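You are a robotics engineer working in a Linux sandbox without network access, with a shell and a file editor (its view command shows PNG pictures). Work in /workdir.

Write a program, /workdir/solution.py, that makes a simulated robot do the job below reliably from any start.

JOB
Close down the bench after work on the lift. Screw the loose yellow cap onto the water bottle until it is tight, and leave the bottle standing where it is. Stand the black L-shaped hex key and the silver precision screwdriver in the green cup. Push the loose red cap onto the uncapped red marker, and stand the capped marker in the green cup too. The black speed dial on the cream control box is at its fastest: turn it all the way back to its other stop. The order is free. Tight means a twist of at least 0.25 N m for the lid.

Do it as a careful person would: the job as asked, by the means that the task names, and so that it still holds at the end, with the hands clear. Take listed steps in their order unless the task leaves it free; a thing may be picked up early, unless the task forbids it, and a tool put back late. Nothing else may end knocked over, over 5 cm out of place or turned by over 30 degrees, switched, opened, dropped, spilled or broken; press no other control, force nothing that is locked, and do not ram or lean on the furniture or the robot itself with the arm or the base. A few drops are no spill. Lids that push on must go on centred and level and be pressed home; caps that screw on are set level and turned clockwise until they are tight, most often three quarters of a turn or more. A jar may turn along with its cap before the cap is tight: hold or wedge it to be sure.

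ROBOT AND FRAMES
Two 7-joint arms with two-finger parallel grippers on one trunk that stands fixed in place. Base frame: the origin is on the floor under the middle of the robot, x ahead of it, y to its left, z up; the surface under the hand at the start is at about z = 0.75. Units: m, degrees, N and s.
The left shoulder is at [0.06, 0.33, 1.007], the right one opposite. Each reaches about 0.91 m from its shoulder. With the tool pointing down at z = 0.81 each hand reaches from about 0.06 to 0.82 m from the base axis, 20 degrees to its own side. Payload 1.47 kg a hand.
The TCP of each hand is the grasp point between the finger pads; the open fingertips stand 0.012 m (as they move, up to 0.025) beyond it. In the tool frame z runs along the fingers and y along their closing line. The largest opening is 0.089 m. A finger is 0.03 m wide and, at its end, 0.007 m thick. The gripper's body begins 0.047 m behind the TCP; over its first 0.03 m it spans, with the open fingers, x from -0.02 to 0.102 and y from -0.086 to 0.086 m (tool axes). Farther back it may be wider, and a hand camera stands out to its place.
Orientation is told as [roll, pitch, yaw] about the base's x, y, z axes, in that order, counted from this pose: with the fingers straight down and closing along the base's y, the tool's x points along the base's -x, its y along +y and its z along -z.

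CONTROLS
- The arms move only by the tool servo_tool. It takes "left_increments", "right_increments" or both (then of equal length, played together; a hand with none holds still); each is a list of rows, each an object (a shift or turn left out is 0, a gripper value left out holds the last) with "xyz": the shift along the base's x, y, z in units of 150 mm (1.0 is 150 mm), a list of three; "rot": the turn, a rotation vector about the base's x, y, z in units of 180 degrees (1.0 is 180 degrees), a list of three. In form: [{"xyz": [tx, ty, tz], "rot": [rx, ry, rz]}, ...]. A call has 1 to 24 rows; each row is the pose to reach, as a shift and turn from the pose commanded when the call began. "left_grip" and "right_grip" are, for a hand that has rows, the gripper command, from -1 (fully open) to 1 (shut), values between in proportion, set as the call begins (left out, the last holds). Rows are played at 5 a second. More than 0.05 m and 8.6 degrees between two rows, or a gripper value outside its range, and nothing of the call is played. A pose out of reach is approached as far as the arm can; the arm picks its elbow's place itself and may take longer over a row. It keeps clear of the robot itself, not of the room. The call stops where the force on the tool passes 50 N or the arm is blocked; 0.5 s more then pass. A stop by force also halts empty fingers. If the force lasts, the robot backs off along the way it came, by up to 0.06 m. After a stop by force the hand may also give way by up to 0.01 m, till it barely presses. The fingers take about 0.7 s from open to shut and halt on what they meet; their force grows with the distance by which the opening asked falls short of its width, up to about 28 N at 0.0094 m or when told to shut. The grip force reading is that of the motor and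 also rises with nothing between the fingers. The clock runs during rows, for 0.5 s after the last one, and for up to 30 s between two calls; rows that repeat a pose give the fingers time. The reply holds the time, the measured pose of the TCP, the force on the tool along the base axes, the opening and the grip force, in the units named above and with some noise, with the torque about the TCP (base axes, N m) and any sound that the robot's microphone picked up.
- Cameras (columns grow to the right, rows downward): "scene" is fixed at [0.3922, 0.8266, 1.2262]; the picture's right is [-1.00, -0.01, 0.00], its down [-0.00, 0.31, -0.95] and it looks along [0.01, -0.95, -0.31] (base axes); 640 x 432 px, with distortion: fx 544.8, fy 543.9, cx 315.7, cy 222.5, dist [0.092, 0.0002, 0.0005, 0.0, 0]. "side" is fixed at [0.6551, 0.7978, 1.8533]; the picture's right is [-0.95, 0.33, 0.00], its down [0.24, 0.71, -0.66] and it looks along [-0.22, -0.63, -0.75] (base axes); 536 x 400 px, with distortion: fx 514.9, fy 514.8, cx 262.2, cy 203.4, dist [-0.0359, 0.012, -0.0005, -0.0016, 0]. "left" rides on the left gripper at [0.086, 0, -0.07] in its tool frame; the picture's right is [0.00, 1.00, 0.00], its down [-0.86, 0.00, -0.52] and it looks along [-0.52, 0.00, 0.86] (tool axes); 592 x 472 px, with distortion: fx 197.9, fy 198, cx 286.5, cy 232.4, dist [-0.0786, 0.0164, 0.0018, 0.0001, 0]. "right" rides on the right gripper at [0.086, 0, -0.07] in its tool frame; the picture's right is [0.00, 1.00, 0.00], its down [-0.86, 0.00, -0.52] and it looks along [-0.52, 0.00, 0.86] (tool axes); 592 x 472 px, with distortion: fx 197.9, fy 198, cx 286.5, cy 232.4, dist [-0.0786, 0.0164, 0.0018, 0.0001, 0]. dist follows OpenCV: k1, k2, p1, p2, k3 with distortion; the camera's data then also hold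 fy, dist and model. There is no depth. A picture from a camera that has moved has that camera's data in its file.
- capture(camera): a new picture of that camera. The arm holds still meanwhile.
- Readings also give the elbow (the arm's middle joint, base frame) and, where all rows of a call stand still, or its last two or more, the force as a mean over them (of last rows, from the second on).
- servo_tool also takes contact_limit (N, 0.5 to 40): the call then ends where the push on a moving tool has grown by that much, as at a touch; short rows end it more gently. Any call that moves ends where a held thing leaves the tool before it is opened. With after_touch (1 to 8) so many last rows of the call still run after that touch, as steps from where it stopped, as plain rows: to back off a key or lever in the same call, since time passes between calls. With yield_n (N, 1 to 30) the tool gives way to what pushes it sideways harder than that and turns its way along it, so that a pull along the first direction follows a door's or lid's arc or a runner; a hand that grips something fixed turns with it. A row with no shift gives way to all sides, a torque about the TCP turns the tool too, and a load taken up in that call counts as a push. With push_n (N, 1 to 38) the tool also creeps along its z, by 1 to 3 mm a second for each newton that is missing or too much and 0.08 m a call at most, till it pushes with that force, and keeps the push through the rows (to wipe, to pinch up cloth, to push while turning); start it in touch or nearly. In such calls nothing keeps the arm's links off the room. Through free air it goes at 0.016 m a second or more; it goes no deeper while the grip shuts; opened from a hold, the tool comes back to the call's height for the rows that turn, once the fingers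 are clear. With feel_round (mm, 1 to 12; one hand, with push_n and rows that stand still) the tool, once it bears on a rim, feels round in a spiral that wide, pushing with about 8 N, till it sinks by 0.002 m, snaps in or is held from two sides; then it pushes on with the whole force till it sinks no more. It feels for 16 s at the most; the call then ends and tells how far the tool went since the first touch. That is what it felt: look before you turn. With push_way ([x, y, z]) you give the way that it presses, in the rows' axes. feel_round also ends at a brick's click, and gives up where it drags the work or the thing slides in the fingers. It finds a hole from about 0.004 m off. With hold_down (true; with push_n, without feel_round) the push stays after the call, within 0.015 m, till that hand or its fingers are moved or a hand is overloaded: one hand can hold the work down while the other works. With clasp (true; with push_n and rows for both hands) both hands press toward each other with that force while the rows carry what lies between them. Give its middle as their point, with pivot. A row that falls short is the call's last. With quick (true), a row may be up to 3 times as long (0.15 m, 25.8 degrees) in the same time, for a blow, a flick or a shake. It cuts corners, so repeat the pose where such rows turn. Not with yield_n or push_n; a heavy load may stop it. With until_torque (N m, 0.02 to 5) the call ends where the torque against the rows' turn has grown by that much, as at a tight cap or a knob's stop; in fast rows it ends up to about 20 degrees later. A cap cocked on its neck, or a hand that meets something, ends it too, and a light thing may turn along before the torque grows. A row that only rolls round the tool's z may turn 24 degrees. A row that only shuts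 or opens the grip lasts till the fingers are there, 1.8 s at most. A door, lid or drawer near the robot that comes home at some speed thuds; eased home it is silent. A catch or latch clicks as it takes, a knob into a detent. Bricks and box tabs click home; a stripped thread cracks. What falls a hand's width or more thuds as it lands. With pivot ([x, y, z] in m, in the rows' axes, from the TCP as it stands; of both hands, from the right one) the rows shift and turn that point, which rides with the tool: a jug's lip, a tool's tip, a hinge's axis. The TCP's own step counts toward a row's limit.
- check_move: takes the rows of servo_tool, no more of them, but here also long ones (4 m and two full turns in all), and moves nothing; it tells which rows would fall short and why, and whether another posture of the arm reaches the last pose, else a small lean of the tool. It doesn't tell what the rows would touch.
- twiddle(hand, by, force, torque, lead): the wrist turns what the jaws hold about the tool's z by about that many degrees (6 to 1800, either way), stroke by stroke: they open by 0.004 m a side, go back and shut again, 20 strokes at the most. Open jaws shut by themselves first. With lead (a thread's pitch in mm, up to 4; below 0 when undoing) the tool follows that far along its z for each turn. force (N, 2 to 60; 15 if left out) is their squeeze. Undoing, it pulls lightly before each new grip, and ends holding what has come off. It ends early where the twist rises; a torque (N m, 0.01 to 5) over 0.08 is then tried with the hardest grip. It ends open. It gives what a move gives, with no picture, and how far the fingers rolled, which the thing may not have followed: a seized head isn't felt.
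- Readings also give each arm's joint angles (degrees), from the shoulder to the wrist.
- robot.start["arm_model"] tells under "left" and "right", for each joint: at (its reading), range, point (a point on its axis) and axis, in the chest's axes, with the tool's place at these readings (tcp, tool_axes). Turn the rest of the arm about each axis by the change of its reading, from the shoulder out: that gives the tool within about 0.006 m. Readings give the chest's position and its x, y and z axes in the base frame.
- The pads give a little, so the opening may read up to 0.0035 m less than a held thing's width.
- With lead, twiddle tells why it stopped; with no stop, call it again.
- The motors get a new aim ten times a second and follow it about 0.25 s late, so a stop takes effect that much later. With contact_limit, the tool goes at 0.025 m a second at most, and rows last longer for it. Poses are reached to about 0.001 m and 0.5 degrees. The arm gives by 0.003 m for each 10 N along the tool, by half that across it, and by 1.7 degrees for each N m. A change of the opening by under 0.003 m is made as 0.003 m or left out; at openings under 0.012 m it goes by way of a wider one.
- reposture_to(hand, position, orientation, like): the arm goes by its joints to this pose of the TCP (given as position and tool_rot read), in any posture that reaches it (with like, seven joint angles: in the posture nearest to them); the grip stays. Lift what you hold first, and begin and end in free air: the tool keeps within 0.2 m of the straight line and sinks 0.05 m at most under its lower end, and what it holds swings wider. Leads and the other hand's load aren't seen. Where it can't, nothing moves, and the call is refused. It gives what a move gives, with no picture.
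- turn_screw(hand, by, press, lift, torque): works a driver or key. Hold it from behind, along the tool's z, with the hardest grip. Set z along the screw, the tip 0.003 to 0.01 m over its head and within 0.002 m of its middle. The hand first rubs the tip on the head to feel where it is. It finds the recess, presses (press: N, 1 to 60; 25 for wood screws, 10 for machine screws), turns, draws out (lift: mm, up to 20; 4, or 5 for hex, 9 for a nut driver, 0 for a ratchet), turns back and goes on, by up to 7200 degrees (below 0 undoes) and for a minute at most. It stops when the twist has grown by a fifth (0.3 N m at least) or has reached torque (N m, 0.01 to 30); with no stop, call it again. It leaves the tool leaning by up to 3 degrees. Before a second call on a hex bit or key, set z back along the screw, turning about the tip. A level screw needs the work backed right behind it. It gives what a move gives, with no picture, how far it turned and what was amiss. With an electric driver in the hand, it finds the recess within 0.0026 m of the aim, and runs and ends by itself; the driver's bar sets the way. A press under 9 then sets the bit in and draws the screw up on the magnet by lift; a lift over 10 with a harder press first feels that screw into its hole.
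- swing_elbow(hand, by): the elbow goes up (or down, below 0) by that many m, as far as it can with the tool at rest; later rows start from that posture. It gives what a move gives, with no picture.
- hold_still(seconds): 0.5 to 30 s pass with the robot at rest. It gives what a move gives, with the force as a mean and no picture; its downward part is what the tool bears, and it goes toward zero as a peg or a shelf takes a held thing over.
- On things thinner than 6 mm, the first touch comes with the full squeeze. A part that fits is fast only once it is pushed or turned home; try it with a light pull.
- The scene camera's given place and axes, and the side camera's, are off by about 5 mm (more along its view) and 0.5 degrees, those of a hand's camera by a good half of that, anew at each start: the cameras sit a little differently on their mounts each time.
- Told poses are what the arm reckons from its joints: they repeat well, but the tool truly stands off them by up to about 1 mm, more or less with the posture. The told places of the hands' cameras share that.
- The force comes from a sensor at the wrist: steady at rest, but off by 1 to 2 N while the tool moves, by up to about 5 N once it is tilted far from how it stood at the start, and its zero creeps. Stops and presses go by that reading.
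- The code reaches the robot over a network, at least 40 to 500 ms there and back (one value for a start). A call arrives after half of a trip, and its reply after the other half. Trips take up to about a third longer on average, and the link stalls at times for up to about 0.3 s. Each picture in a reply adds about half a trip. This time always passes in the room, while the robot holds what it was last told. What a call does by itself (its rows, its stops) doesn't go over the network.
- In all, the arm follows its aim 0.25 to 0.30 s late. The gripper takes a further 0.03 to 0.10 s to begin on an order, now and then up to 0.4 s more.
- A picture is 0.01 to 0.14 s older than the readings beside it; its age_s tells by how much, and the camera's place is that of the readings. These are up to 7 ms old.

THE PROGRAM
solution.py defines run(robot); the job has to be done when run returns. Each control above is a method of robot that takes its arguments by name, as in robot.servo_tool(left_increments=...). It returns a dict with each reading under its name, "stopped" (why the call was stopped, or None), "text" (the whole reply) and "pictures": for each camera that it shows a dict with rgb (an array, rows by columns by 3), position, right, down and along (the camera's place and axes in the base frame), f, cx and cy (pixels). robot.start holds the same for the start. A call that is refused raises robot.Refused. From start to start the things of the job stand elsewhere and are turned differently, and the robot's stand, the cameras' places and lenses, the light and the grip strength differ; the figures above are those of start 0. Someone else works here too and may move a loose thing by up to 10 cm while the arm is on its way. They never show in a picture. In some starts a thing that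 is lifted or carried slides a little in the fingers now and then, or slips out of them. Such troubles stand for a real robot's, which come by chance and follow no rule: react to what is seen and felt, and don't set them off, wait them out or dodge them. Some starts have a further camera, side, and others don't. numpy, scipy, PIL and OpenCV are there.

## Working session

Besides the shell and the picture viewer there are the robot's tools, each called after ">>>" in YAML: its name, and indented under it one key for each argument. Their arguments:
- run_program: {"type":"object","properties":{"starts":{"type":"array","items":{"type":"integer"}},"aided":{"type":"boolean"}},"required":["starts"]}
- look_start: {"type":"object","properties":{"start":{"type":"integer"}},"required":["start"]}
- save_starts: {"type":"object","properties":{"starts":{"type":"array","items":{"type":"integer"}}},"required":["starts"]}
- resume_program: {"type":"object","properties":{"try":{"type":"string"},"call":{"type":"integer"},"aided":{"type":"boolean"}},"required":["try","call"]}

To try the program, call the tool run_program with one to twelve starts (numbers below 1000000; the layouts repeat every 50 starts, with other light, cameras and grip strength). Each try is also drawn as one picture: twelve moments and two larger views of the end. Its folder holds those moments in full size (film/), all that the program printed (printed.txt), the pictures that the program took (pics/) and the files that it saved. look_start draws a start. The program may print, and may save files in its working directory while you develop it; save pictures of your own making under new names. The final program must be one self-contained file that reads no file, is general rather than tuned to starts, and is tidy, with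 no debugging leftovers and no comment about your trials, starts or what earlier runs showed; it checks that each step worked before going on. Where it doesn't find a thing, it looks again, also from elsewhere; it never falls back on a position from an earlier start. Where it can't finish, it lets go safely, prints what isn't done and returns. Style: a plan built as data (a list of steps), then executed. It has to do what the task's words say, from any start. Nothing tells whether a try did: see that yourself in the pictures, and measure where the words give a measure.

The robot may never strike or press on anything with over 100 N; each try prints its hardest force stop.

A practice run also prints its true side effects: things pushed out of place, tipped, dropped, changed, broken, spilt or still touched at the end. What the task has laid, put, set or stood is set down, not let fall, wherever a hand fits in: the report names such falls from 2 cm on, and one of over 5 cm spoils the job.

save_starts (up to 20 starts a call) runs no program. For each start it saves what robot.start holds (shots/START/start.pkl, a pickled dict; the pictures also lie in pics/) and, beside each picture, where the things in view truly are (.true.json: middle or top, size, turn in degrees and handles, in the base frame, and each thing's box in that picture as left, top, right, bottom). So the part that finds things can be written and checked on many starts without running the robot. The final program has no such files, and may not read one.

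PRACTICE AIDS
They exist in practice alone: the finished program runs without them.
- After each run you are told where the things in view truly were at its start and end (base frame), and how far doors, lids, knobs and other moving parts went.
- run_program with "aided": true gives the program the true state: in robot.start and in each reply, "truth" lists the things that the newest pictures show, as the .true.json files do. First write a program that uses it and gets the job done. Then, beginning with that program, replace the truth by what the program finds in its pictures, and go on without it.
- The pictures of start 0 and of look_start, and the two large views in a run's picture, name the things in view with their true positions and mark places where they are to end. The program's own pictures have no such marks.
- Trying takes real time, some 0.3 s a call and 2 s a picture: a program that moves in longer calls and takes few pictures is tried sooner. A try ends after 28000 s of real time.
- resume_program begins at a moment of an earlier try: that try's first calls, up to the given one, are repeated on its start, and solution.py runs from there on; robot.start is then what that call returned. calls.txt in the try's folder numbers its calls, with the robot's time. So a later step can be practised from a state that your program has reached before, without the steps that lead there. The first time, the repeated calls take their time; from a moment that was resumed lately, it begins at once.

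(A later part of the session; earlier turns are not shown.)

```bash
cd /workdir && cat src/c_vision.py
```

```text
# ---------------------------------------------------------------- pictures

BENCH = (0.2, 0.92, -0.62, 0.62)        # the part of the bench that is searched: x from, to, y from, to
WOOD = np.array([1.1, 1.0, 0.78])       # the hue of the bench top, to which each picture is balanced
GREY_CUES = ("pale", "label", "steel", "clutter")
NOISE = 0.6                             # of a cue in one pixel, allowing for the errors that neighbours share


def ramp(value, zero, one):
    return np.clip((value - zero) / (one - zero), 0.0, 1.0).astype(np.float32)


def through_lens(picture, points):
    """Pixels of points that are given in the camera's own axes."""
    depth = np.maximum(points[..., 2], 0.005)
    x, y = np.clip(points[..., 0] / depth, -3, 3), np.clip(points[..., 1] / depth, -3, 3)
    k1, k2, p1, p2, k3 = picture.get("dist", np.zeros(5))
    r2 = x * x + y * y
    radial = 1 + r2 * (k1 + r2 * (k2 + r2 * k3))
    u = x * radial + 2 * p1 * x * y + p2 * (r2 + 2 * x * x)
    v = y * radial + p1 * (r2 + 2 * y * y) + 2 * p2 * x * y
    fx, fy = picture["f"], picture.get("fy", picture["f"])
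    return np.stack([fx * u + picture["cx"] - 0.5, fy * v + picture["cy"] - 0.5], -1)


def told_camera(picture):
    return frame(picture["position"], picture["along"], picture["right"])


def sample(image, pixels):
    return ndimage.map_coordinates(image, [pixels[..., 1], pixels[..., 0]], order=1)


def paint(canvas, pixels, value):
    hull = cv2.convexHull(np.round(np.clip(pixels, -4000, 4000) * 16).astype(np.int32))
    cv2.fillConvexPoly(canvas, hull, value, shift=4)


# Edges of a finger's outline: from, to (x, y outward of the pad, z from the tip) and which way is outside.
FINGER_EDGES = np.array([[(0.009, 0.0007, 0), (-0.009, 0.0007, 0), (0, -1, 1)],
                         [(-0.0157, 0.0007, -0.006), (-0.0157, 0.0007, -0.028), (-1, -1, 0)],
                         [(0.016, 0.007, -0.004), (0.016, 0.007, -0.010), (0, 1, 0)],
                         [(0.016, 0.008, -0.021), (0.016, 0.008, -0.032), (0, 1, 0)],
                         [(0.014, 0.0037, 0), (0.014, 0.0057, 0), (0, 0, 1)]])


def find_mount(pictures, mount, opening):
    """Corrects a hand camera's place in the tool frame by where its pictures show the open fingers."""
    start, end, outward = np.swapaxes(FINGER_EDGES, 0, 1)
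    edge = np.linspace(start, end, 8) + (0, opening / 2, fingertip(opening))
    points, along, outward = (np.concatenate([a, a * (1, -1, 1)]).reshape(-1, 3)
                              for a in np.broadcast_arrays(edge, unit(end - start), outward))

    def pixels(shift, nudge=0.0):
        return through_lens(pictures[0], (points + nudge - mount[:3, 3] - shift[..., None, :]) @ mount[:3, :3])

    zero = np.zeros(3)
    normal = unit(pixels(zero, 1e-4 * along) - pixels(zero))[:, ::-1] * (1, -1)
    normal *= np.sign(np.sum(normal * (pixels(zero, 1e-4 * outward) - pixels(zero)), 1))[:, None]
    grey = np.max([picture["rgb"].mean(2) for picture in pictures], 0)
    shifts = np.array(list(itertools.product(np.arange(-0.01, 0.0101, 0.001), repeat=3)))
    tried = pixels(shifts)
    contrast = sample(np.sqrt(grey), tried + 1.5 * normal) - sample(np.sqrt(grey), tried - 1.5 * normal)
    shift = shifts[contrast.sum(1).argmax()]
    across = np.arange(-3, 3.01, 0.25)
    for _ in range(2):
        profile = sample(grey, pixels(shift)[:, None] + across[:, None] * normal[:, None])
        dark, light = profile[:, :3].mean(1, keepdims=True), profile[:, -3:].mean(1, keepdims=True)
        covered = np.clip((light - profile) / np.maximum(light - dark, 1), 0, 1).sum(1, keepdims=True)
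        found = pixels(shift) + (across[0] + 0.25 * (covered - 0.5)) * normal
        sharp = (light - dark)[:, 0] > 30
        shift = least_squares(lambda s: np.r_[np.sum((pixels(s) - found) * normal, 1) * sharp / 0.3, s / 0.004],
                              shift, loss="soft_l1", x_scale=1e-3).x
    return shifted(mount, shift)


def gripper_outlines(opening):
    """Convex pieces, in the tool frame, that cover what the hand hides from its own camera."""
    tip, half = fingertip(opening), opening / 2
    sections = [[(0.0, tip), (0.0085, tip), (0.0085, tip - 0.04), (0.0, tip - 0.04)],
                [(0.008, tip - 0.011), (0.0125, tip - 0.011), (0.0125, tip - 0.04), (0.008, tip - 0.04)],
                [(-0.003, tip - 0.04), (0.015, tip - 0.036), (0.043, tip - 0.06), (0.06 - half, -0.09),
                 (0.01 - half, -0.055)]]
    pieces = [np.array([(x, s * (half + y), z) for x in (-width, width) for y, z in section])
              for s in (-1, 1) for section, width in zip(sections, (0.016, 0.01, 0.0155))]
    return pieces + [np.array([(x, s * 0.053, z) for s in (-1, 1) for x, z in
                               ((-0.02, -0.046), (0.023, -0.046), (0.034, -0.08), (0.04, -0.11), (-0.02, -0.11))])]


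class View:
    """One picture with its camera's pose, its colour cues and the pixels in which they can be trusted."""

    def __init__(self, picture, camera, wood=WOOD):
        self.picture, self.camera, self.inverse = picture, camera, np.linalg.inv(camera)
        self.rgb = picture["rgb"].astype(np.float32)
        self.seen = np.ones(self.rgb.shape[:2], np.uint8)
        self.backed = self.seen.copy()
        self.wood, self.maps = wood, None

    def project(self, points):
        return through_lens(self.picture, points @ self.inverse[:3, :3].T + self.inverse[:3, 3])

    def depth(self, points):
        return (points - self.camera[:3, 3]) @ self.camera[:3, 2]

    def cover(self, pieces):
        mask = np.zeros_like(self.seen)
        for piece in pieces:
            if self.depth(piece).max() > 0.01:
                paint(mask, self.project(piece), 1)
        return mask

    def hiding(self, pieces, behind=()):
        """A copy of this view without the pieces. Those behind what is sought only spoil the grey cues."""
        view = copy.copy(self)
        view.seen, view.backed = (mask & (1 - cv2.dilate(self.cover(some), np.ones((5, 5), np.uint8)))
                                  for mask, some in ((self.seen, pieces), (self.backed, behind)))
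        return view

    def back_with(self, top):
        """Notes where the bench top, a convex outline, is the background: grey things stand out only there."""
        picture, (rows, columns) = self.picture, self.seen.shape
        pixels = np.stack(np.meshgrid(np.arange(2.0, columns, 4), np.arange(2.0, rows, 4)), -1)
        lens = np.array([[picture["f"], 0, picture["cx"]], [0, picture.get("fy", picture["f"]), picture["cy"]], Z])
        rays = cv2.undistortPoints(pixels.reshape(-1, 1, 2), lens, np.array(picture.get("dist", np.zeros(5)), float))
        rays = np.pad(rays[:, 0], ((0, 0), (0, 1)), constant_values=1.0) @ self.camera[:3, :3].T
        spots = self.camera[:3, 3] + rays * ((TABLE - self.camera[2, 3]) / np.minimum(rays[:, 2:], -1e-6))
        backed = lies_within(top, spots, 0.006).reshape(pixels.shape[:2]).astype(np.uint8)
        self.backed = cv2.resize(backed, (columns, rows), interpolation=cv2.INTER_NEAREST)

    def trusted(self, cue):
        return (self.seen & self.backed if cue in GREY_CUES else self.seen).astype(np.float32)

    def at_points(self, cue, points):
        """The cue, or with None the colour, where a grid of points is seen, and how far it is trusted there."""
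        pixels = self.project(points).astype(np.float32)
        trusted = cv2.remap(self.trusted(cue), pixels, None, cv2.INTER_LINEAR) * (self.depth(points) > 0.02)
        return cv2.remap(self.cues()[cue] if cue else self.rgb, pixels, None, cv2.INTER_LINEAR), trusted

    def wood_colour(self):
        """The hue of the bench top in this picture, or the one given if little of the bench is seen."""
        colours, seen = self.at_points(None, level_grid((0.33, 0.8, -0.45, 0.5), TABLE, 0.008))
        r, g, b = colours[seen > 0.9].T + 1
        woody = (r > g) & (g > b) & (r < 1.35 * g) & (b > 0.5 * g) & (r > 1.15 * b) & (g > 50) & (r < 252)
        if woody.sum() > 150:
            return np.array([np.median(r[woody] / g[woody]), 1.0, np.median(b[woody] / g[woody])])
        return self.wood

    def cues(self):
        """For each colour cue, how surely each pixel has it."""
        if self.maps is None:
            self.wood = self.wood_colour()
            r, g, b = np.moveaxis(self.rgb / (self.wood / WOOD).astype(np.float32), 2, 0)
            maps = {"red": ramp((r - g - abs(g - b)) / (r + 15), 0.08, 0.45),
                    "yellow": ramp((b + 8) / (np.minimum(r, g) + 8), 0.68, 0.32) * ramp(r / (g + 1), 0.85, 1.0),
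                    "green": ramp((g - np.maximum(r, b)) / (g + 12), 0.04, 0.24),
                    "blue": ramp((b - r) / (b + 25), 0.15, 0.35) * ramp(b / (g + 1), 1.0, 1.15)}
            maps["yellow"] *= ramp(g / (r + 1), 0.5, 0.62)
            plain = 1 - np.max(list(maps.values()), 0)
            glare = ramp(self.rgb[..., 0], 244, 252)
            grey = ramp((b + 6) / (r + 6), 0.79, 0.91) * plain
            woody = np.minimum(plain, 1 - grey * (1 - glare)) * self.seen * (g > 45) + 1e-4
            light = (g + 1) / (cv2.blur(woody * (g + 1), (41, 41)) / cv2.blur(woody, (41, 41)))
            dark = np.maximum(ramp(light, 0.86, 0.52), ramp(g, 45, 25)) * plain
            maps["pale"] = grey * ramp(light, 0.45, 0.7) * (1 - glare * ramp(self.rgb[..., 2], 250, 238))
            maps["label"] = np.maximum(maps["pale"], maps["green"])
            maps["steel"] = np.maximum(grey * (1 - glare), dark)
            maps["clutter"] = np.max([maps["steel"], maps["pale"], 1 - plain], 0)
            self.maps = maps
        return self.maps


def level_grid(region, height, step):
    x, y = np.meshgrid(np.arange(region[0], region[1], step), np.arange(region[2], region[3], step))
    return np.stack([x, y, np.full_like(x, height)], -1)


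def lies_within(outline, points, margin):
    """Which points lie, seen from above, inside a convex counterclockwise outline by that margin."""
    inward = unit(np.roll(outline, -1, 0) - outline)[:, ::-1] * (-1, 1)
    return (points[..., :2] @ inward.T - np.sum(outline * inward, 1)).min(-1) > margin


def pieces_of(name, T):
    return [apply(T, part.outline) for part in SHAPES[name].parts]


# ---------------------------------------------------------------- finding things

class Patch:
    """The bit of a view round a thing, in which drawings of the thing are compared with the cues."""
    FINE = 4

    def __init__(self, view, shape, T, blur):
        self.view, self.shape, self.blur = view, shape, blur
        points = apply(T, np.concatenate([part.outline for part in shape.parts if part.cue]))
        pixels = view.project(points)
        self.step = int(np.sqrt(np.prod(np.minimum(np.ptp(pixels, axis=0), 400)) / 9000)) + 1
        margin = (3 * blur + 4) * self.step
        self.low = np.maximum(pixels.min(0) - margin, 0).astype(int)
        self.size = ((np.minimum(pixels.max(0) + margin, view.seen.shape[::-1]) - self.low) // self.step).astype(int)
        self.pixel = self.step * view.depth(points.mean(0)) / view.picture["f"]
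        self.usable = self.size.min() > 6 and view.depth(points).min() > 0.015
        if self.usable:
            self.seen = np.array([self.cut(view.trusted(cue)) for cue in shape.cues]) * (1 - self.draw(T, ["clear"]))
            drawn = self.draw(T, shape.cues)
            reach = np.ones((2 * int(2 * blur + 2) + 1,) * 2, np.uint8)
            self.near = np.array([cv2.dilate((layer > 0).astype(np.uint8), reach) > 0 for layer in drawn])
            self.cues = self.smooth([self.cut(view.cues()[cue]) for cue in shape.cues])
            whole = [sum(cv2.contourArea(cv2.convexHull(view.project(apply(T, part.outline)).astype(np.float32)))
                         for part in shape.parts if part.cue == cue) for cue in shape.cues]
            self.shares = np.minimum((drawn * self.seen).sum((1, 2)) * self.step ** 2 / np.maximum(whole, 1.0), 1.0)
            self.share = self.shares.mean()
            self.usable = self.share > 0.12

    def cut(self, image):
        (u, v), (w, h) = self.low, self.size * self.step
        return cv2.resize(image[v:v + h, u:u + w], tuple(self.size), interpolation=cv2.INTER_AREA)

    def smooth(self, layers):
        return np.array([cv2.GaussianBlur(layer, (0, 0), self.blur) for layer in layers * self.seen]) * self.near

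    def draw(self, T, cues):
        canvas = np.zeros(self.size[::-1] * self.FINE, np.uint8)
        parts = [part for part in self.shape.parts if part.cue in cues]
        eye = at(np.linalg.inv(T), self.view.camera[:3, 3])
        for part in sorted(parts, key=lambda part: -np.linalg.norm(part.outline.mean(0) - eye)):
            pixels = self.view.project(apply(T, part.outline))
            paint(canvas, (pixels - self.low + 0.5) * self.FINE / self.step - 0.5, cues.index(part.cue) + 1)
        return np.array([cv2.resize((canvas == k + 1).astype(np.float32), tuple(self.size),
                                    interpolation=cv2.INTER_AREA) for k in range(len(cues))])

    def misfit(self, T):
        return (self.smooth(self.draw(T, self.shape.cues)) - self.cues)[self.near]

    def slack(self, T):
        """How the misfit changes with the likely errors of the camera's aim and of each cue's spread and strength."""
        drawn = self.draw(T, self.shape.cues)
        down, right = np.gradient(drawn, axis=(1, 2))
        spread = np.hypot(down, right) * (0.7 / self.step + 0.0007 / self.pixel)
        alone = np.eye(len(drawn))[:, :, None, None]
        changes = [0.7 / self.step * down, 0.7 / self.step * right, *(alone * spread), *(alone * 0.2 * drawn)]
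        return np.stack([self.smooth(change)[self.near] for change in changes], 1)

    def overlaps(self, T):
        """For each cue, what drawing and picture have in common over their union, a pixel's shift allowed."""
        drawn = self.smooth(self.draw(T, self.shape.cues))
        tried = np.array([np.roll(drawn, shift, (1, 2)) for shift in itertools.product((-1, 0, 1), repeat=2)])
        return (np.minimum(tried, self.cues).sum((2, 3)) / (np.maximum(tried, self.cues).sum((2, 3)) + 1e-6)).max(0)


def patches_of(shape, T, views, blur):
    return [patch for patch in (Patch(view, shape, T, blur) for view in views) if patch.usable]


def best_views(shape, T, views, count=3):
    """Those of the views that show most of the thing, and from nearest."""
    def worth(patch):
        return patch.share ** 2 / np.linalg.norm(patch.view.camera[:3, 3] - at(T, shape.middle))
    return [patch.view for patch in sorted(patches_of(shape, T, views, 0.9), key=worth, reverse=True)[:count]]


def match_of(shape, T, views, blur=0.9):
    """How well the views show the cues of the thing at this pose: 1 is perfect; a hidden cue tells nothing."""
    shares, overlaps = np.full(len(shape.cues), 1e-6), np.zeros(len(shape.cues))
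    for patch in patches_of(shape, T, views, blur):
        shares, overlaps = shares + patch.shares, overlaps + patch.shares * patch.overlaps(T)
    hidden = np.maximum(0.25 - shares, 0.0)
    return float(np.exp(np.log((overlaps + hidden * 0.6 * shape.least_match) / (shares + hidden) + 1e-3).mean()))


def refine(shape, T, views, shifts, spins=(), about=None, blurs=(3.0, 1.6, 0.8)):
    """Fits a pose to the views. The shifts and spins (round about) are the errors that it is likely to have."""
    about = shape.middle if about is None else about
    centre, lever = at(T, about), np.linalg.norm(shape.outline - about, axis=1).max()
    twists = np.array([np.r_[v, 0, 0, 0] for v in shifts] + [np.r_[0, 0, 0, v] for v in spins])
    sizes = np.linalg.norm(twists * np.repeat([1.0, lever], 3), axis=1)
    amounts, count = np.zeros(len(twists)), len(twists)

    def moved(by):
        shift, spin = np.split(by @ twists, 2)
        return pose(centre + shift, Rotation.from_rotvec(spin).as_matrix()) @ pose(-centre) @ T

    def misfit(by):
        return np.concatenate([patch.misfit(moved(by)) for patch in patches]) / NOISE

    for blur in blurs:
        patches = patches_of(shape, moved(amounts), views, blur)
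        if not patches:
            break
        pixel = min(patch.pixel for patch in patches) / sizes
        slopes = [(misfit(amounts + 0.5 * d) - misfit(amounts - 0.5 * d)) / d.sum() for d in np.diag(pixel)]
        J = np.column_stack(slopes + [block_diag(*[patch.slack(moved(amounts)) for patch in patches]) / NOISE])
        solver = np.linalg.inv(J.T @ J + np.eye(J.shape[1]))[:count]
        for _ in range(6):
            step = -solver @ (J.T @ misfit(amounts)) - solver[:, :count] @ amounts
            pixels = np.abs(step / pixel).max()
            amounts = amounts + step * min(1.0, 2 * blur / max(pixels, 1e-9))
            if pixels < 0.05 * blur:
                break
    return moved(amounts)


def guesses(shape, rest, views, region, count):
    """Likely poses in the region, from plans of the cues that are searched with plans of the thing."""
    step = 0.0025
    centred = shifted(rest, -at(rest, shape.middle) * (1, 1, 0))
    half = int(np.linalg.norm(apply(centred, shape.outline)[:, :2], axis=1).max() / step) + 5
    poses = turn(Z, np.arange(0, 360, 7.5 if shape.has_heading(rest) else 360)) @ centred
    scores = 1.0
    for cue in shape.cues:
        outlines = [part.outline for part in shape.parts if part.cue == cue]
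        grid = level_grid(region, apply(rest, np.concatenate(outlines))[:, 2].mean(), step)
        values, trusted = np.swapaxes([view.at_points(cue, grid) for view in views], 0, 1)
        plan = cv2.GaussianBlur((values * trusted).sum(0) / np.maximum(trusted.sum(0), 0.7), (0, 0), 0.8)
        layers = []
        for T in poses:
            inside = np.zeros((2 * half + 1,) * 2, np.uint8)
            for outline in outlines:
                paint(inside, apply(T, outline)[:, :2] / step + half, 1)
            around = cv2.dilate(inside, np.ones((9, 9), np.uint8)) - cv2.dilate(inside, np.ones((3, 3), np.uint8))
            kernel = (inside / inside.sum() - around / around.sum()).astype(np.float32)
            layers.append(cv2.filter2D(plan, -1, kernel, borderType=cv2.BORDER_CONSTANT))
        scores = scores * np.maximum(layers, 0.0)
    best, found = scores.max(0), []
    while len(found) < count and best.max() > 0.03 ** len(shape.cues):
        row, column = np.unravel_index(best.argmax(), best.shape)
        found.append(shifted(poses[scores[:, row, column].argmax()], grid[row, column] * (1, 1, 0)))
        cv2.circle(best, (int(column), int(row)), 12, 0.0, -1)
    return found


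def settle_on_bench(shape, T, views):
    """The resting pose near T that fits the views best, and its match."""
    views = best_views(shape, T, views)
    T = refine(shape, T, views, (0.02 * X, 0.02 * Y), [0.3 * Z] * shape.has_heading(T))
    return T, match_of(shape, T, views)


def search(name, views, region=BENCH, hints=()):
    """The pose at which the thing rests in the region and how well it matches; None if it is not there."""
    shape = SHAPES[name]
    starts = [T for rest in shape.rests for T in guesses(shape, rest, views, region, 8)]
    starts.sort(key=lambda T: -match_of(shape, T, best_views(shape, T, views), 1.5))
    fits = [settle_on_bench(shape, T, views) for T in list(hints) + starts[:3]]
    T, match = max(fits, key=lambda fit: fit[1], default=(None, 0.0))
    if match > 0.3 and shape.round and shape.has_heading(T):
        reverse = settle_on_bench(shape, turned(T, at(T, shape.spheres[:, :3].mean(0) * 0.85), Z, 180.0), views)
        T, match = max((T, match), reverse, key=lambda fit: fit[1])
    return (T if match >= shape.least_match else None), match


def find_bench_top(views):
    """The convex outline of the bare wood that the views show."""
    grid = level_grid((0.1, 1.2, -1.0, 1.0), TABLE, 0.005)
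    clutter, trusted = np.swapaxes([view.at_points("clutter", grid) for view in views], 0, 1)
    wood = ((clutter < 0.3) & (trusted > 0.9)).any(0).astype(np.uint8)
    labels, count = ndimage.label(cv2.morphologyEx(wood, cv2.MORPH_OPEN, np.ones((7, 7), np.uint8)))
    largest = labels == 1 + np.bincount(labels.ravel(), minlength=2)[1:].argmax()
    hull = cv2.convexHull(grid[largest][:, :2].astype(np.float32))
    return cv2.approxPolyDP(hull, 0.004, True)[:, 0].astype(float)


def find_clutter(views):
    """Points that fill whatever else stands on the bench: the places through which no view sees bare wood."""
    grid = level_grid(BENCH, TABLE, 0.006)
    tops = np.zeros(grid.shape[:2], np.float32)
    for height in np.arange(0.0, 0.22, 0.008):
        clutter, trusted = np.swapaxes([view.at_points("clutter", grid + height * Z) for view in views], 0, 1)
        solid = ((trusted > 0.9).sum(0) >= 3) & (np.where(trusted > 0.9, clutter, 1.0).min(0) > 0.45)
        tops[cv2.morphologyEx(solid.astype(np.uint8), cv2.MORPH_OPEN, np.ones((2, 2), np.uint8)) > 0] = height
    tops = cv2.dilate(tops, np.ones((3, 3), np.uint8))
    return np.concatenate([grid[tops >= height] + height * Z for height in np.arange(0.0155, 0.22, 0.008)])


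def dial_angle(box, view):
    """Where the dial's white pointer stands, in degrees from the middle of its swing."""
    along, across = np.meshgrid(np.linspace(0.004, 0.011, 8), (-0.0027, -0.0005, 0.0005, 0.0027))
    strip = np.stack([along, across, np.full_like(along, DIAL_TOP)], -1).reshape(-1, 3)
    angles = np.arange(-50.0, 50.5, 1.0)
    nudges = np.pad(list(itertools.product(np.arange(-0.0012, 0.0013, 0.0003), repeat=2)), ((0, 0), (0, 1)))
    points = apply(box @ pose(nudges)[:, None] @ turn(Z, angles), strip)
    light = sample(view.rgb.mean(2) * view.seen, view.project(points)).reshape(points.shape[:2] + along.shape)
    contrast = (light[:, :, 1:3].mean(2) - light[:, :, ::3].max(2)).mean(-1)
    contrast = (contrast * np.exp(-np.sum(nudges ** 2, 1) / 0.003 ** 2)[:, None]).max(0)
    return angles[contrast.argmax()] if contrast.max() > 12 else None
```

```bash
cd /workdir && cat src/d_motion.py
```

```text
# ---------------------------------------------------------------- the robot's controls

class Rig:
    """The robot's controls and readings, in terms of poses."""

    def __init__(self, robot):
        self.robot, self.state, self.heard = robot, dict(robot.start), ""
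        self.arms = {hand: Arm(robot.start, hand) for hand in HANDS}

    def call(self, name, **arguments):
        try:
            reply = getattr(self.robot, name)(**arguments)
        except self.robot.Refused as refusal:
            raise Trouble(f"{name} was refused: {refusal}") from None
        self.state.update(reply)
        self.heard += str(reply.get("heard", ""))
        return reply

    def pose(self, hand):
        return reading_to_pose(self.state[hand + "_position"], self.state[hand + "_tool_rot"])

    def joints(self, hand):
        return np.radians(self.state[hand + "_joint angles"])

    def opening(self, hand):
        return self.state[hand + "_opening"]

    def force(self, hand):
        return np.array(self.state[hand + "_ft_force"])

    def moment(self, hand):
        return np.array(self.state[hand + "_moment"])

    def picture(self, hand):
        return self.call("capture", camera=hand)["pictures"][hand]

    def play(self, hand, path, opening=None, **options):
        """Plays the poses as rows, and tells why if it was stopped on the way."""
        if opening is not None:
            options[hand + "_grip"] = float(np.clip(1 - 2 * opening / FULL_OPEN, -1, 1))
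        base = self.pose(hand)
        for first in range(0, len(path), 24):
            poses = path[first:first + 24]
            options[hand + "_increments"] = [{"xyz": (shift / 0.15).tolist(), "rot": (spin / np.pi).tolist()}
                                             for shift, spin in zip(*difference(base, poses))]
            stopped = self.call("servo_tool", **options)["stopped"]
            if stopped:
                return stopped
            base = poses[-1]
        return ""

    def spheres(self, hand):
        """Spheres that fill the arm and its hand."""
        return np.concatenate([moved_spheres(self.pose(hand), gripper_spheres(self.opening(hand))),
                               self.arms[hand].link_spheres(self.joints(hand)[None])[0]])


# ---------------------------------------------------------------- keeping clear

def skin(spheres, count=120):
    """Points all over the spheres; one without a radius is a point."""
    height = np.linspace(-1, 1, count)[:, None]
    ball = heading(137.508 * np.arange(count)) * np.sqrt(1 - height ** 2) + height * Z
    thick = spheres[spheres[:, 3] > 0]
    skins = thick[:, None, :3] + thick[:, None, 3:] * ball
    return np.concatenate([spheres[spheres[:, 3] == 0, :3], skins.reshape(-1, 3)])


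def least_gap(first, second):
    """The least gap between two sets of spheres, for each pair of stacked sets."""
    distance = np.linalg.norm(first[..., :, None, :3] - second[..., None, :, :3], axis=-1)
    return (distance - first[..., :, None, 3] - second[..., None, :, 3]).min((-1, -2))


class Space:
    """What one arm has to keep clear of, with its fingers at some opening and maybe a load between them."""

    def __init__(self, arm, obstacles, opening, load=None):
        self.arm, self.tree = arm, cKDTree(obstacles, balanced_tree=False)
        self.hand = gripper_spheres(opening)
        self.body = self.hand[self.hand[:, 3] > 0.01]
        self.all = self.hand if load is None else np.concatenate([self.hand, load])

    def gaps(self, spheres):
        distance = self.tree.query(spheres[..., :3], distance_upper_bound=0.12)[0]
        return np.minimum(distance - spheres[..., 3], 0.04).min(-1)

    def hand_gaps(self, poses):
        """The gap round the hand and its load; fingers and load may reach down to the bench."""
        body = moved_spheres(poses, self.body)
        over_bench = body[..., 2] - body[..., 3] - TABLE
        from_base = np.linalg.norm(body[..., :2] - self.arm.shoulder[:2], axis=-1) - body[..., 3] - 0.09
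        return np.minimum(self.gaps(moved_spheres(poses, self.all)), np.minimum(over_bench, from_base).min(-1))

    def link_gaps(self, postures):
        links = self.arm.link_spheres(postures)
        return np.minimum(self.gaps(links), (links[..., 2] - links[..., 3]).min(-1) - TABLE)

    def lowest(self, poses):
        spheres = moved_spheres(poses, self.all)
        return (spheres[..., 2] - spheres[..., 3]).min(-1)

    def merits(self, poses, need=0.004):
        """How roomy and comfortable each pose is for the arm; minus infinity where it can't be used."""
        merits, gaps = np.full(len(poses), -np.inf), self.hand_gaps(poses)
        free = np.flatnonzero(gaps > need)
        if len(free):
            postures, comfort = self.arm.solve(poses[free])
            usable = (comfort > 0) & (self.link_gaps(postures) > 0.015)
            merits[free[usable]] = (120 * np.minimum(gaps[free], 0.014) + 3 * np.minimum(comfort, 0.35))[usable]
        return merits

    def is_free(self, path, need):
        return self.hand_gaps(np.concatenate([path] + [between(A, B, 0.012, 4.0) for A, B in zip(path, path[1:])])
                              ).min() >= need

    def joint_path(self, start, end):
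        """Rows that take the arm evenly by its joints from one posture to another."""
        poses = self.arm.forward(np.linspace(start, end, 300))[0]
        shift, spin = difference(poses[:-1], poses[1:])
        length = np.cumsum(np.maximum(np.linalg.norm(shift, axis=1) / 0.04, np.linalg.norm(spin, axis=1) / 0.125))
        marks = np.linspace(0, length[-1], 2 + int(length[-1]))[1:]
        return poses[1 + np.minimum(np.searchsorted(length, marks), len(length) - 1)]

    def route(self, start, posture, goal, onward=None):
        """Rows from the start up, across and down to the goal, from where the arm can go onward; else None."""
        def raised(T, level, pull):
            rise = max(0.0, level - self.lowest(T))
            return shifted(T, rise * Z + min(pull, rise) * unit((self.arm.shoulder - T[:3, 3]) * (1, 1, 0)))

        ends = self.hand_gaps(np.array([start, goal]))
        needs, floor = np.minimum(ends - 0.002, 0.004), min(self.lowest(start), self.lowest(goal)) - 0.01
        across = 0.02 if len(self.all) == len(self.hand) else 0.03
        for level, pull in itertools.product((0.0, 0.83, 0.9, 1.0, 1.06, 1.14), (0.0, 0.1)):
            up, over = raised(start, level, pull), raised(goal, level, pull)
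            rise, fall = between(start, up), between(over, goal)
            if not (self.is_free(np.array([start, up]), needs[0]) and self.is_free(np.array([over, goal]), needs[1])):
                continue
            risen, (wanted, comfort) = self.arm.follow(posture, rise), self.arm.solve(over[None])
            if risen is None or comfort[0] < -0.1:
                continue
            short = np.linalg.norm(difference(up, over)[0]) < 0.04
            need = min(across, self.hand_gaps(np.array([up, over])).min() - 0.002) if short else across
            for middle in (between(up, over), self.joint_path(risen[-1], wanted[0])):
                if self.lowest(middle).min() < floor or not self.is_free(np.array([up, *middle]), max(need, 0.002)):
                    continue
                path = np.array([*rise, up, *middle, over, *fall, goal])
                postures = self.arm.follow(posture, path if onward is None else np.concatenate([path, onward]))
                if (postures is not None and self.arm.comfort(postures[len(path) - 1]) > -0.03
                        and self.link_gaps(postures).min() > min(0.01, self.link_gaps(posture[None])[0] - 0.003)):
                    return path
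        return None


def best_first(merits, count):
    order = np.argsort(-merits)[:count]
    return order[np.isfinite(merits[order])]


def straddle(point, camera_side, lean, roll, opening, gap):
    """Tool poses with the fingers astride a level bar through the point, their lowest corner at the height gap.

    The bar runs toward camera_side; the fingers lean along it and roll round it.
    """
    camera_side, lean, roll = np.broadcast_arrays(camera_side, lean, roll)
    upright = turn(Z, camera_side) @ turn(X, roll)
    T = upright @ tool((0, 0, 0), 0.0, lean)
    anchor = np.stack([-0.015 * np.clip(lean / 15, -1, 1), 0 * lean, 0 * lean + fingertip(opening)], -1)
    T = shifted(T, point - (T[..., :3, :3] @ anchor[..., None])[..., 0])
    lowest = apply(T, finger_corners(opening))[..., 2].min(-1)
    return shifted(T, upright[..., :3, 2] * ((gap - lowest) / upright[..., 2, 2])[..., None])
```

```bash
cd /workdir && cat src/e_bench.py src/f_handling.py
```

```text
# ---------------------------------------------------------------- what is where, and getting about

PARKED = {hand: tool((0.3, 0.52 * SIDE[hand], 1.08), 70.0 * SIDE[hand]) for hand in HANDS}
LOOKOUTS = [((0.42, 0.3, 1.05), 80.0), ((0.55, 0.16, 1.05), 10.0), ((0.36, 0.12, 1.05), 120.0),
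            ((0.56, 0.4, 1.05), 30.0), ((0.33, 0.42, 1.05), -40.0), ((0.42, 0.1, 1.05), -30.0)]
WIDTHS = {"lid": 2 * LID_RADIUS, "cap": 2 * PEN_RADIUS, "marker": 2 * PEN_RADIUS, "capped marker": 2 * PEN_RADIUS,
          "key": 2 * KEY_RADIUS, "screwdriver": 2 * DRIVER_RADIUS}


def near(T, name, reach=0.14):
    x, y, _ = at(T, SHAPES[name].middle)
    return x - reach, x + reach, y - reach, y + reach


def apart(name, A, B):
    """How far the thing's outline lies apart between two of its poses."""
    return np.linalg.norm(apply(A, SHAPES[name].outline) - apply(B, SHAPES[name].outline), axis=1).max()


class Bench:
    """Keeps track of the things, looks at them and moves the hands among them."""

    def __init__(self, robot):
        self.rig, self.random = Rig(robot), np.random.default_rng(0)
        self.loose = ["cup", "box", "bottle", "marker", "lid", "cap", "screwdriver", "key"]
        self.things, self.in_cup, self.held = {}, {}, {}
        self.top, self.clutter, self.wood = None, np.zeros((0, 3)), dict.fromkeys(HANDS, WOOD)
        self.first_pictures = {hand: [robot.start["pictures"][hand]] for hand in HANDS}
        self.mounts = {hand: np.linalg.inv(self.rig.pose(hand)) @ told_camera(self.first_pictures[hand][0])
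                       for hand in HANDS}
        self.first_stances = [self.stance(hand, self.first_pictures[hand][0]) for hand in HANDS]

    def carrier(self, name):
        return next((hand for hand, (load, _) in self.held.items() if load == name), None)

    def carried(self, hand):
        return self.rig.pose(hand) @ self.held[hand][1]

    def poses(self):
        """Where each thing is whose place is known."""
        return {**self.things, **{name: self.things["cup"] @ T for name, T in self.in_cup.items() if "cup" in self.things},
                **{name: self.carried(hand) for hand, (name, _) in self.held.items()}}

    # ---- looking

    def stance(self, hand, picture):
        """A picture with the pose of its hand and the pieces of the robot that may be in it."""
        pieces = [apply(self.rig.pose(h), piece) for h in HANDS for piece in gripper_outlines(self.rig.opening(h))]
        spheres = self.rig.spheres(OTHER[hand])
        pieces += [skin(sphere[None] * (1, 1, 1, 1.15), 40) for sphere in spheres[spheres[:, 3] > 0.02]]
        return hand, picture, self.rig.pose(hand), pieces

    def view(self, hand, picture, T, pieces):
        own = len(gripper_outlines(0.0))
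        own, other = (pieces[:own], pieces[own:]) if hand == "left" else (pieces[own:2 * own], pieces[:own] + pieces[2 * own:])
        view = View(picture, T @ self.mounts[hand], self.wood[hand]).hiding(own)
        view.other_arm = other
        view.cues()
        self.wood[hand] = view.wood
        if self.top is not None:
            view.back_with(self.top)
        return view

    def look(self, hand):
        return self.view(*self.stance(hand, self.rig.picture(hand)))

    def without_others(self, views, name=None, *beside):
        """The views without the robot and the known things, as far as they can hide or resemble the one named."""
        poses, cleared = self.poses(), []
        cues = set(SHAPES[name].cues if name else ())
        parts = [(part.cue, apply(T, part.outline)) for other, T in poses.items() if other != name and other not in beside
                 for part in SHAPES[other].parts]
        for view in views:
            far = view.depth(apply(poses[name], SHAPES[name].outline)).mean() if name in poses else np.inf
            pieces = [[], []]
            for cue, piece in parts + [("", piece) for piece in view.other_arm]:
                pieces[int(cue not in cues and view.depth(piece).min() > far)].append(piece)
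            cleared.append(view.hiding(*pieces))
        return cleared

    def refit(self, name, views):
        """Finds a thing again at or near its last place; forgets it if it is not there."""
        last = self.things.pop(name)
        T, _ = search(name, self.without_others(views), near(last, name), [last])
        if T is not None:
            self.things[name] = T
        return T

    def notice_changes(self, views, *but):
        """Follows any thing that the views show to have left its place."""
        for name, last in list(self.things.items()):
            shape = SHAPES[name]
            clear = [] if name in but else self.without_others(views, name)
            if (any(patch.shares.min() > 0.5 for patch in patches_of(shape, last, clear, 0.9))
                    and match_of(shape, last, clear, 1.6) < 0.6 * shape.least_match):
                T, _ = search(name, clear, near(last, name), [last])
                self.things[name] = last if T is None else T

    def missing(self):
        return [name for name in self.loose if name not in self.poses()]

    def lookout_stances(self, lookout):
        (x, y, z), camera_side = lookout
        stances = []
        for hand in HANDS:
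            if self.go(hand, tool((x, y * SIDE[hand], z), camera_side * SIDE[hand])[None]) is not None:
                stances.append(self.stance(hand, self.rig.picture(hand)))
        return stances

    def first_views(self):
        """Looks over the bench, and learns from that how the cameras sit and where the bench ends."""
        stances = self.first_stances + self.lookout_stances(LOOKOUTS[0]) + self.lookout_stances(LOOKOUTS[1])
        for hand in HANDS:
            pictures = [picture for h, picture, _, _ in stances if h == hand]
            self.mounts[hand] = find_mount(pictures, self.mounts[hand], self.rig.opening(hand))
        views = [self.view(*stance) for stance in stances]
        self.top = find_bench_top(views)
        for view in views:
            view.back_with(self.top)
        return views

    def survey(self):
        """Looks from one place after another until every loose thing is found."""
        first = self.top is None
        views, lookouts = (self.first_views(), LOOKOUTS[2:]) if first else ([], LOOKOUTS)
        for lookout in [None] * first + lookouts:
            if lookout:
                views += [self.view(*stance) for stance in self.lookout_stances(lookout)]
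                self.notice_changes(views[-2:])
            for name in self.missing() if views else []:
                T, _ = search(name, self.without_others(views))
                if T is not None:
                    self.things[name] = T
            if not self.missing():
                break
        if first:
            self.clutter = find_clutter(self.without_others(views))

    def locate(self, name):
        if name not in self.things:
            self.survey()
        if name not in self.things:
            raise Trouble(f"the {name} is not to be seen")
        return self.things[name]

    def watch(self, hand, point, leans, distances, along=None):
        """A view of the point from this hand, if it can be from about that direction; None if out of reach."""
        sides, lean = self.random.uniform(-180, 180, 400), self.random.uniform(*leans, 400)
        distance = self.random.uniform(*distances, 400)
        poses = tool(point, sides, lean) @ pose(-distance[:, None] * Z)
        merits = self.space(hand).merits(poses, 0.03) - 8 * distance
        if along is not None:
            merits += 2.5 * abs(poses[:, :3, 2] @ along)
        others = np.concatenate([self.rig.spheres(OTHER[hand])] + [
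            moved_spheres(T, SHAPES[name].spheres[::20]) for name, T in self.things.items() if "bottle" in name])
        sight = np.linspace(at(poses, self.mounts[hand][:3, 3]), point, 8, axis=1)[:, :6]
        merits -= 4 * (least_gap(np.pad(sight, ((0, 0), (0, 0), (0, 1))), others) < 0.02)
        return None if self.go(hand, poses[best_first(merits, 6)]) is None else self.look(hand)

    def refit_load(self, hand, views, *beside):
        """Finds how the load really sits: it can have slid between the pads, or turned on them."""
        name, grip = self.held[hand]
        shape, T, views = SHAPES[name], self.rig.pose(hand), self.without_others(views, name, *beside)
        pinch = pose((0, 0, fingertip(WIDTHS[name]) - 0.008))
        x, y, z = T[:3, :3].T

        def fit(slid):
            fitted = refine(shape, T @ slid, views, (0.002 * x, 0.0008 * y, 0.002 * z), (0.008 * x, 0.05 * y, 0.008 * z),
                            (np.linalg.inv(slid) @ pinch)[:3, 3])
            return match_of(shape, fitted, views), np.linalg.inv(T) @ fitted

        match, slid = fit(grip)
        if match < 0.8:
            slides = [pinch @ pose((dx, 0, dz)) @ turn(Y, angle) @ np.linalg.inv(pinch) @ grip
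                      for dx, dz in ((0, 0), (-0.008, 0), (0.008, 0), (0, 0.008), (0, -0.008))
                      for angle in (0, -8, 8, -17, 17, -28, 28, -40, 40)]
            other = fit(max(slides, key=lambda slide: match_of(shape, T @ slide, views, 2.0)))
            match, slid = other if other[0] > match + 0.1 else (match, slid)
        if match > 0.7 * shape.least_match:
            self.held[hand] = name, slid
        return match

    # ---- moving

    def space(self, hand, leave_out=(), opening=None, loaded=True):
        """What this hand has to keep clear of, but for the things or the other hand that are left out."""
        name, grip = self.held.get(hand, (None, None))
        base = [(*self.rig.arms[OTHER[hand]].shoulder[:2], z, 0.085) for z in np.arange(0.8, 1.05, 0.05)]
        spheres = [moved_spheres(T, SHAPES[thing].spheres) for thing, T in self.poses().items()
                   if thing not in leave_out and thing != name]
        spheres += [base] + ([] if OTHER[hand] in leave_out else [self.rig.spheres(OTHER[hand])])
        load = None
        if name and loaded:
            load = moved_spheres(grip, SHAPES[name].spheres[::1 + len(SHAPES[name].spheres) // 60])
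        return Space(self.rig.arms[hand], np.concatenate([skin(np.concatenate(spheres)), self.clutter]),
                     self.rig.opening(hand) if opening is None else opening, load)

    def play(self, hand, path, opening=None, **options):
        """Moves a hand, and makes sure afterwards that neither hand has lost its load."""
        stopped = self.rig.play(hand, path, opening, **options)
        for carrier, (name, _) in list(self.held.items()):
            if self.rig.opening(carrier) < 0.45 * WIDTHS[name]:
                del self.held[carrier]
                self.rig.call("hold_still", seconds=2.0)
                raise Trouble(f"the {name} slipped from the fingers")
        return stopped

    def line(self, hand, goal, opening=None, step=0.04, **options):
        path = between(self.rig.pose(hand), goal, step)
        return self.play(hand, np.concatenate([path, path[-1:]]), opening, **options)

    def shift(self, hand, by, **options):
        return self.line(hand, shifted(self.rig.pose(hand), by), **options)

    def fingers(self, hand, opening):
        self.play(hand, self.rig.pose(hand)[None], opening)

    def release(self, hand, by=0.012):
        self.held.pop(hand, None)
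        self.fingers(hand, self.rig.opening(hand) + by)

    def go(self, hand, goals, opening=None, onward=None):
        """Takes the hand to the first of the goals to which there is a way; gives its number, or None."""
        space, start = self.space(hand, opening=opening), self.rig.pose(hand)
        for k, goal in enumerate(goals):
            path = space.route(start, self.rig.joints(hand), goal, None if onward is None else onward(k))
            if path is not None:
                stopped = self.play(hand, path, opening)
                shift, spin = difference(self.rig.pose(hand), goal)
                if stopped or np.linalg.norm(shift) > 0.008 or np.linalg.norm(spin) > 0.07:
                    raise Trouble(f"the {hand} hand did not get through: {stopped or 'it fell short'}")
                return k
        return None

    def park(self, hand):
        if np.linalg.norm(difference(self.rig.pose(hand), PARKED[hand])[0]) > 0.1:
            self.go(hand, shifted(PARKED[hand], np.array([0 * Z, 0.08 * Z, 0.08 * X])))


# ---------------------------------------------------------------- picking up and setting down

@dataclass
class Hold:
    """How a lying thing may be taken: the least, best and most of each measure."""
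    along: tuple            # the place on its axis
    lean: tuple             # the fingers' lean toward its free end, degrees
    free_end: float         # 1 or -1: the way along its axis to the end that sticks out of the hand
    roll: float = 12.0


HOLDS = {
    "key": [Hold((0.077, 0.084, 0.087), (36.0, 47.0, 56.0), -1.0, roll=4.0)],
    "screwdriver": [Hold((0.01, 0.028, 0.045), (0.0, 30.0, 52.0), 1.0)],
    "marker": [Hold((0.012, 0.032, 0.052), (-15.0, 10.0, 45.0), 1.0)],
    "capped marker": [Hold((0.008, 0.015, 0.024), (20.0, 42.0, 55.0), 1.0),
                      Hold((0.111, 0.12, 0.127), (20.0, 42.0, 55.0), -1.0)],
    "cap": [Hold((0.03, 0.035, 0.04), (15.0, 35.0, 55.0), -1.0)],
}
UPRIGHT_HOLDS = {"lid": (0.0045, 50.0), "cap": (0.022, 25.0)}       # the fingertips' height, the most lean
PLAY, HOVER = 0.016, 0.07


class Handler(Bench):
    """Takes things from the bench and sets them down on it."""

    def grasps(self, name, T, anyhow=False, count=500):
        """Tool poses that take the resting thing, and how well each agrees with its hold."""
        opening, random = WIDTHS[name] + PLAY, self.random
        if not SHAPES[name].has_heading(T):
            height, most = UPRIGHT_HOLDS[name]
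            lean = most * np.maximum(random.uniform(-0.7, 1, count), 0)
            poses = straddle(T[:3, 3], random.uniform(-180, 180, count), lean, 0.0, WIDTHS[name], TABLE + height)
            return poses, -0.05 * lean
        holds = HOLDS[name]
        if anyhow:
            length = np.ptp(SHAPES[name].outline[:, 2])
            holds = [Hold((0.012, 0.5 * length, min(length - 0.008, 0.11)), (0.0, 0.0, 52.0), end, holds[0].roll)
                     for end in (1.0, -1.0)]
        poses, merits = [], []
        for hold in holds:
            along, lean = random.triangular(*hold.along, count), random.uniform(hold.lean[0], hold.lean[2], count)
            roll = hold.roll * random.uniform(-1, 1, count) * (random.random(count) < 0.5)
            side = bearing(hold.free_end * T[:3, 2])
            poses.append(straddle(T[:3, 3] + along[:, None] * T[:3, 2], side, lean, roll, opening, TABLE + 0.0004))
            merits.append(-25 * abs(along - hold.along[1]) - 0.02 * abs(lean - hold.lean[1]) - 0.06 * abs(roll))
        return np.concatenate(poses), np.concatenate(merits)

    def choose_grasps(self, name, hands, suits, anyhow):
        """Hands and grasps, the best first; suits tells how well a hand and grip serve what comes next."""
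        T, choices = self.locate(name), []
        poses, merits = self.grasps(name, T, anyhow)
        for hand in hands:
            space = self.space(hand, [name, OTHER[hand]], WIDTHS[name] + PLAY)
            total = merits + space.merits(poses)
            best = best_first(total, 40)
            hovers = space.merits(shifted(poses[best], HOVER * Z))
            for k in best[np.isfinite(hovers)][::3]:
                choices.append((total[k] + (suits(hand, np.linalg.inv(poses[k]) @ T) if suits else 0.0), hand, poses[k]))
        return [choice[1:] for choice in sorted(choices, key=lambda choice: -choice[0]) if np.isfinite(choice[0])]

    def hover_over(self, name, choices):
        """Takes a hand over the thing for one of the grasps; gives the hand and its grip, or None."""
        for hand in dict.fromkeys(hand for hand, _ in choices):
            self.park(OTHER[hand])
            grasps = np.array([grasp for h, grasp in choices if h == hand][:5])
            k = self.go(hand, shifted(grasps, HOVER * Z), WIDTHS[name] + PLAY, lambda k: grasps[k][None])
            if k is not None:
                return hand, np.linalg.inv(grasps[k]) @ self.things[name]
        return None

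    def close_in(self, hand, name, grip):
        """Lowers the open fingers round the thing, looking on the way; False if it is no longer there."""
        for height in (0.024, 0.0):
            last, views = self.things[name], [self.look(hand)]
            self.notice_changes(views, name)
            T = self.refit(name, views)
            if T is None or apart(name, last, T) > 0.015:
                return False
            grasp = T @ np.linalg.inv(grip)
            if self.space(hand, [name]).hand_gaps(grasp) < 0.001:
                return False
            self.line(hand, shifted(grasp, (self.rig.pose(hand) - grasp)[2, 3] * Z))
            self.line(hand, shifted(grasp, height * Z), step=0.005 if height else 0.003, contact_limit=4.0)
            if self.rig.pose(hand)[2, 3] > grasp[2, 3] + height + 0.003:
                return False
        return True

    def take(self, name, hands, suits=None, anyhow=False):
        """Picks a thing up, first moving it to a better place if need be; gives the hand that has it."""
        for _ in range(5):
            reached = self.hover_over(name, self.choose_grasps(name, hands, suits, anyhow))
            if reached is None and anyhow:
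                break
            if reached is None:
                self.set_down(self.take(name, [hand for hand in HANDS if hand not in self.held], anyhow=True))
                continue
            hand, grip = reached
            if self.close_in(hand, name, grip):
                self.fingers(hand, 0.0)
                if abs(self.rig.opening(hand) - WIDTHS[name]) < 0.004:
                    self.held[hand] = name, centred(name, np.linalg.inv(self.rig.pose(hand)) @ self.things.pop(name))
                    self.shift(hand, HOVER * Z, step=0.02)
                    return hand
                self.fingers(hand, WIDTHS[name] + PLAY)
            self.shift(hand, HOVER * Z)
        raise Trouble(f"found no way to pick up the {name}")

    def set_down(self, hand):
        """Lays the load on a free place in front of the robot, its free end away from the robot."""
        name, grip = self.held[hand]
        self.park(OTHER[hand])
        spots = self.random.uniform((0.4, -0.25, 0.0), (0.58, 0.25, 0.0), (800, 3))
        headings = self.random.uniform(-180, 180, 800)
        rests = [rest for rest in SHAPES[name].rests
                 for rest in (rest @ turn(Z, np.arange(0, 360, 5.0) if SHAPES[name].round else [0.0]))]
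        rest = min(rests, key=lambda rest: self.tilt_of(rest @ np.linalg.inv(grip)))
        rest = shifted(rest, -at(rest, SHAPES[name].middle) * (1, 1, 0))
        places = pose(spots) @ turn(Z, headings) @ rest
        space = self.space(hand, opening=WIDTHS[name] + PLAY)
        goals = places @ np.linalg.inv(grip)
        room = space.tree.query(apply(places, SHAPES[name].outline[::6]) + 0.02 * Z)[0].min(-1)
        merits = space.merits(goals) + 40 * np.minimum(room, 0.11) + 20 * np.minimum(spots[:, 0], 0.46)
        if SHAPES[name].has_heading(rest):
            merits += 2 * HOLDS[name][0].free_end * places[:, 0, 2]
        best = best_first(merits, 6)
        k = self.go(hand, shifted(goals[best], 0.04 * Z), onward=lambda k: goals[best[k]][None])
        if k is None:
            raise Trouble(f"found no place to set down the {name}")
        self.line(hand, shifted(goals[best[k]], -0.004 * Z), step=0.003, contact_limit=3.0)
        self.things[name] = places[best[k]]
        self.release(hand, PLAY)
        self.shift(hand, HOVER * Z)
        self.refit(name, [self.look(hand)])

    @staticmethod
    def tilt_of(T):
        """How far a tool pose is from pointing down with its fingers side by side and its camera on top."""
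        return T[2, 2] + 2 * abs(T[2, 1]) + 2 * max(0.0, -T[2, 0] - 0.3)


def centred(name, grip):
    """The grip after the pads have brought the thing's axis into the plane between them."""
    axis, point = grip[:3, 2], at(grip, (0, 0, np.clip(-grip[:3, 3] @ grip[:3, 2], 0, None)))
    squared = turned(grip, point, unit(np.cross(axis, unit(axis * (1, 0, 1))) + 1e-12), np.degrees(abs(np.arcsin(axis[1]))))
    return shifted(squared, -point[1] * Y)
```

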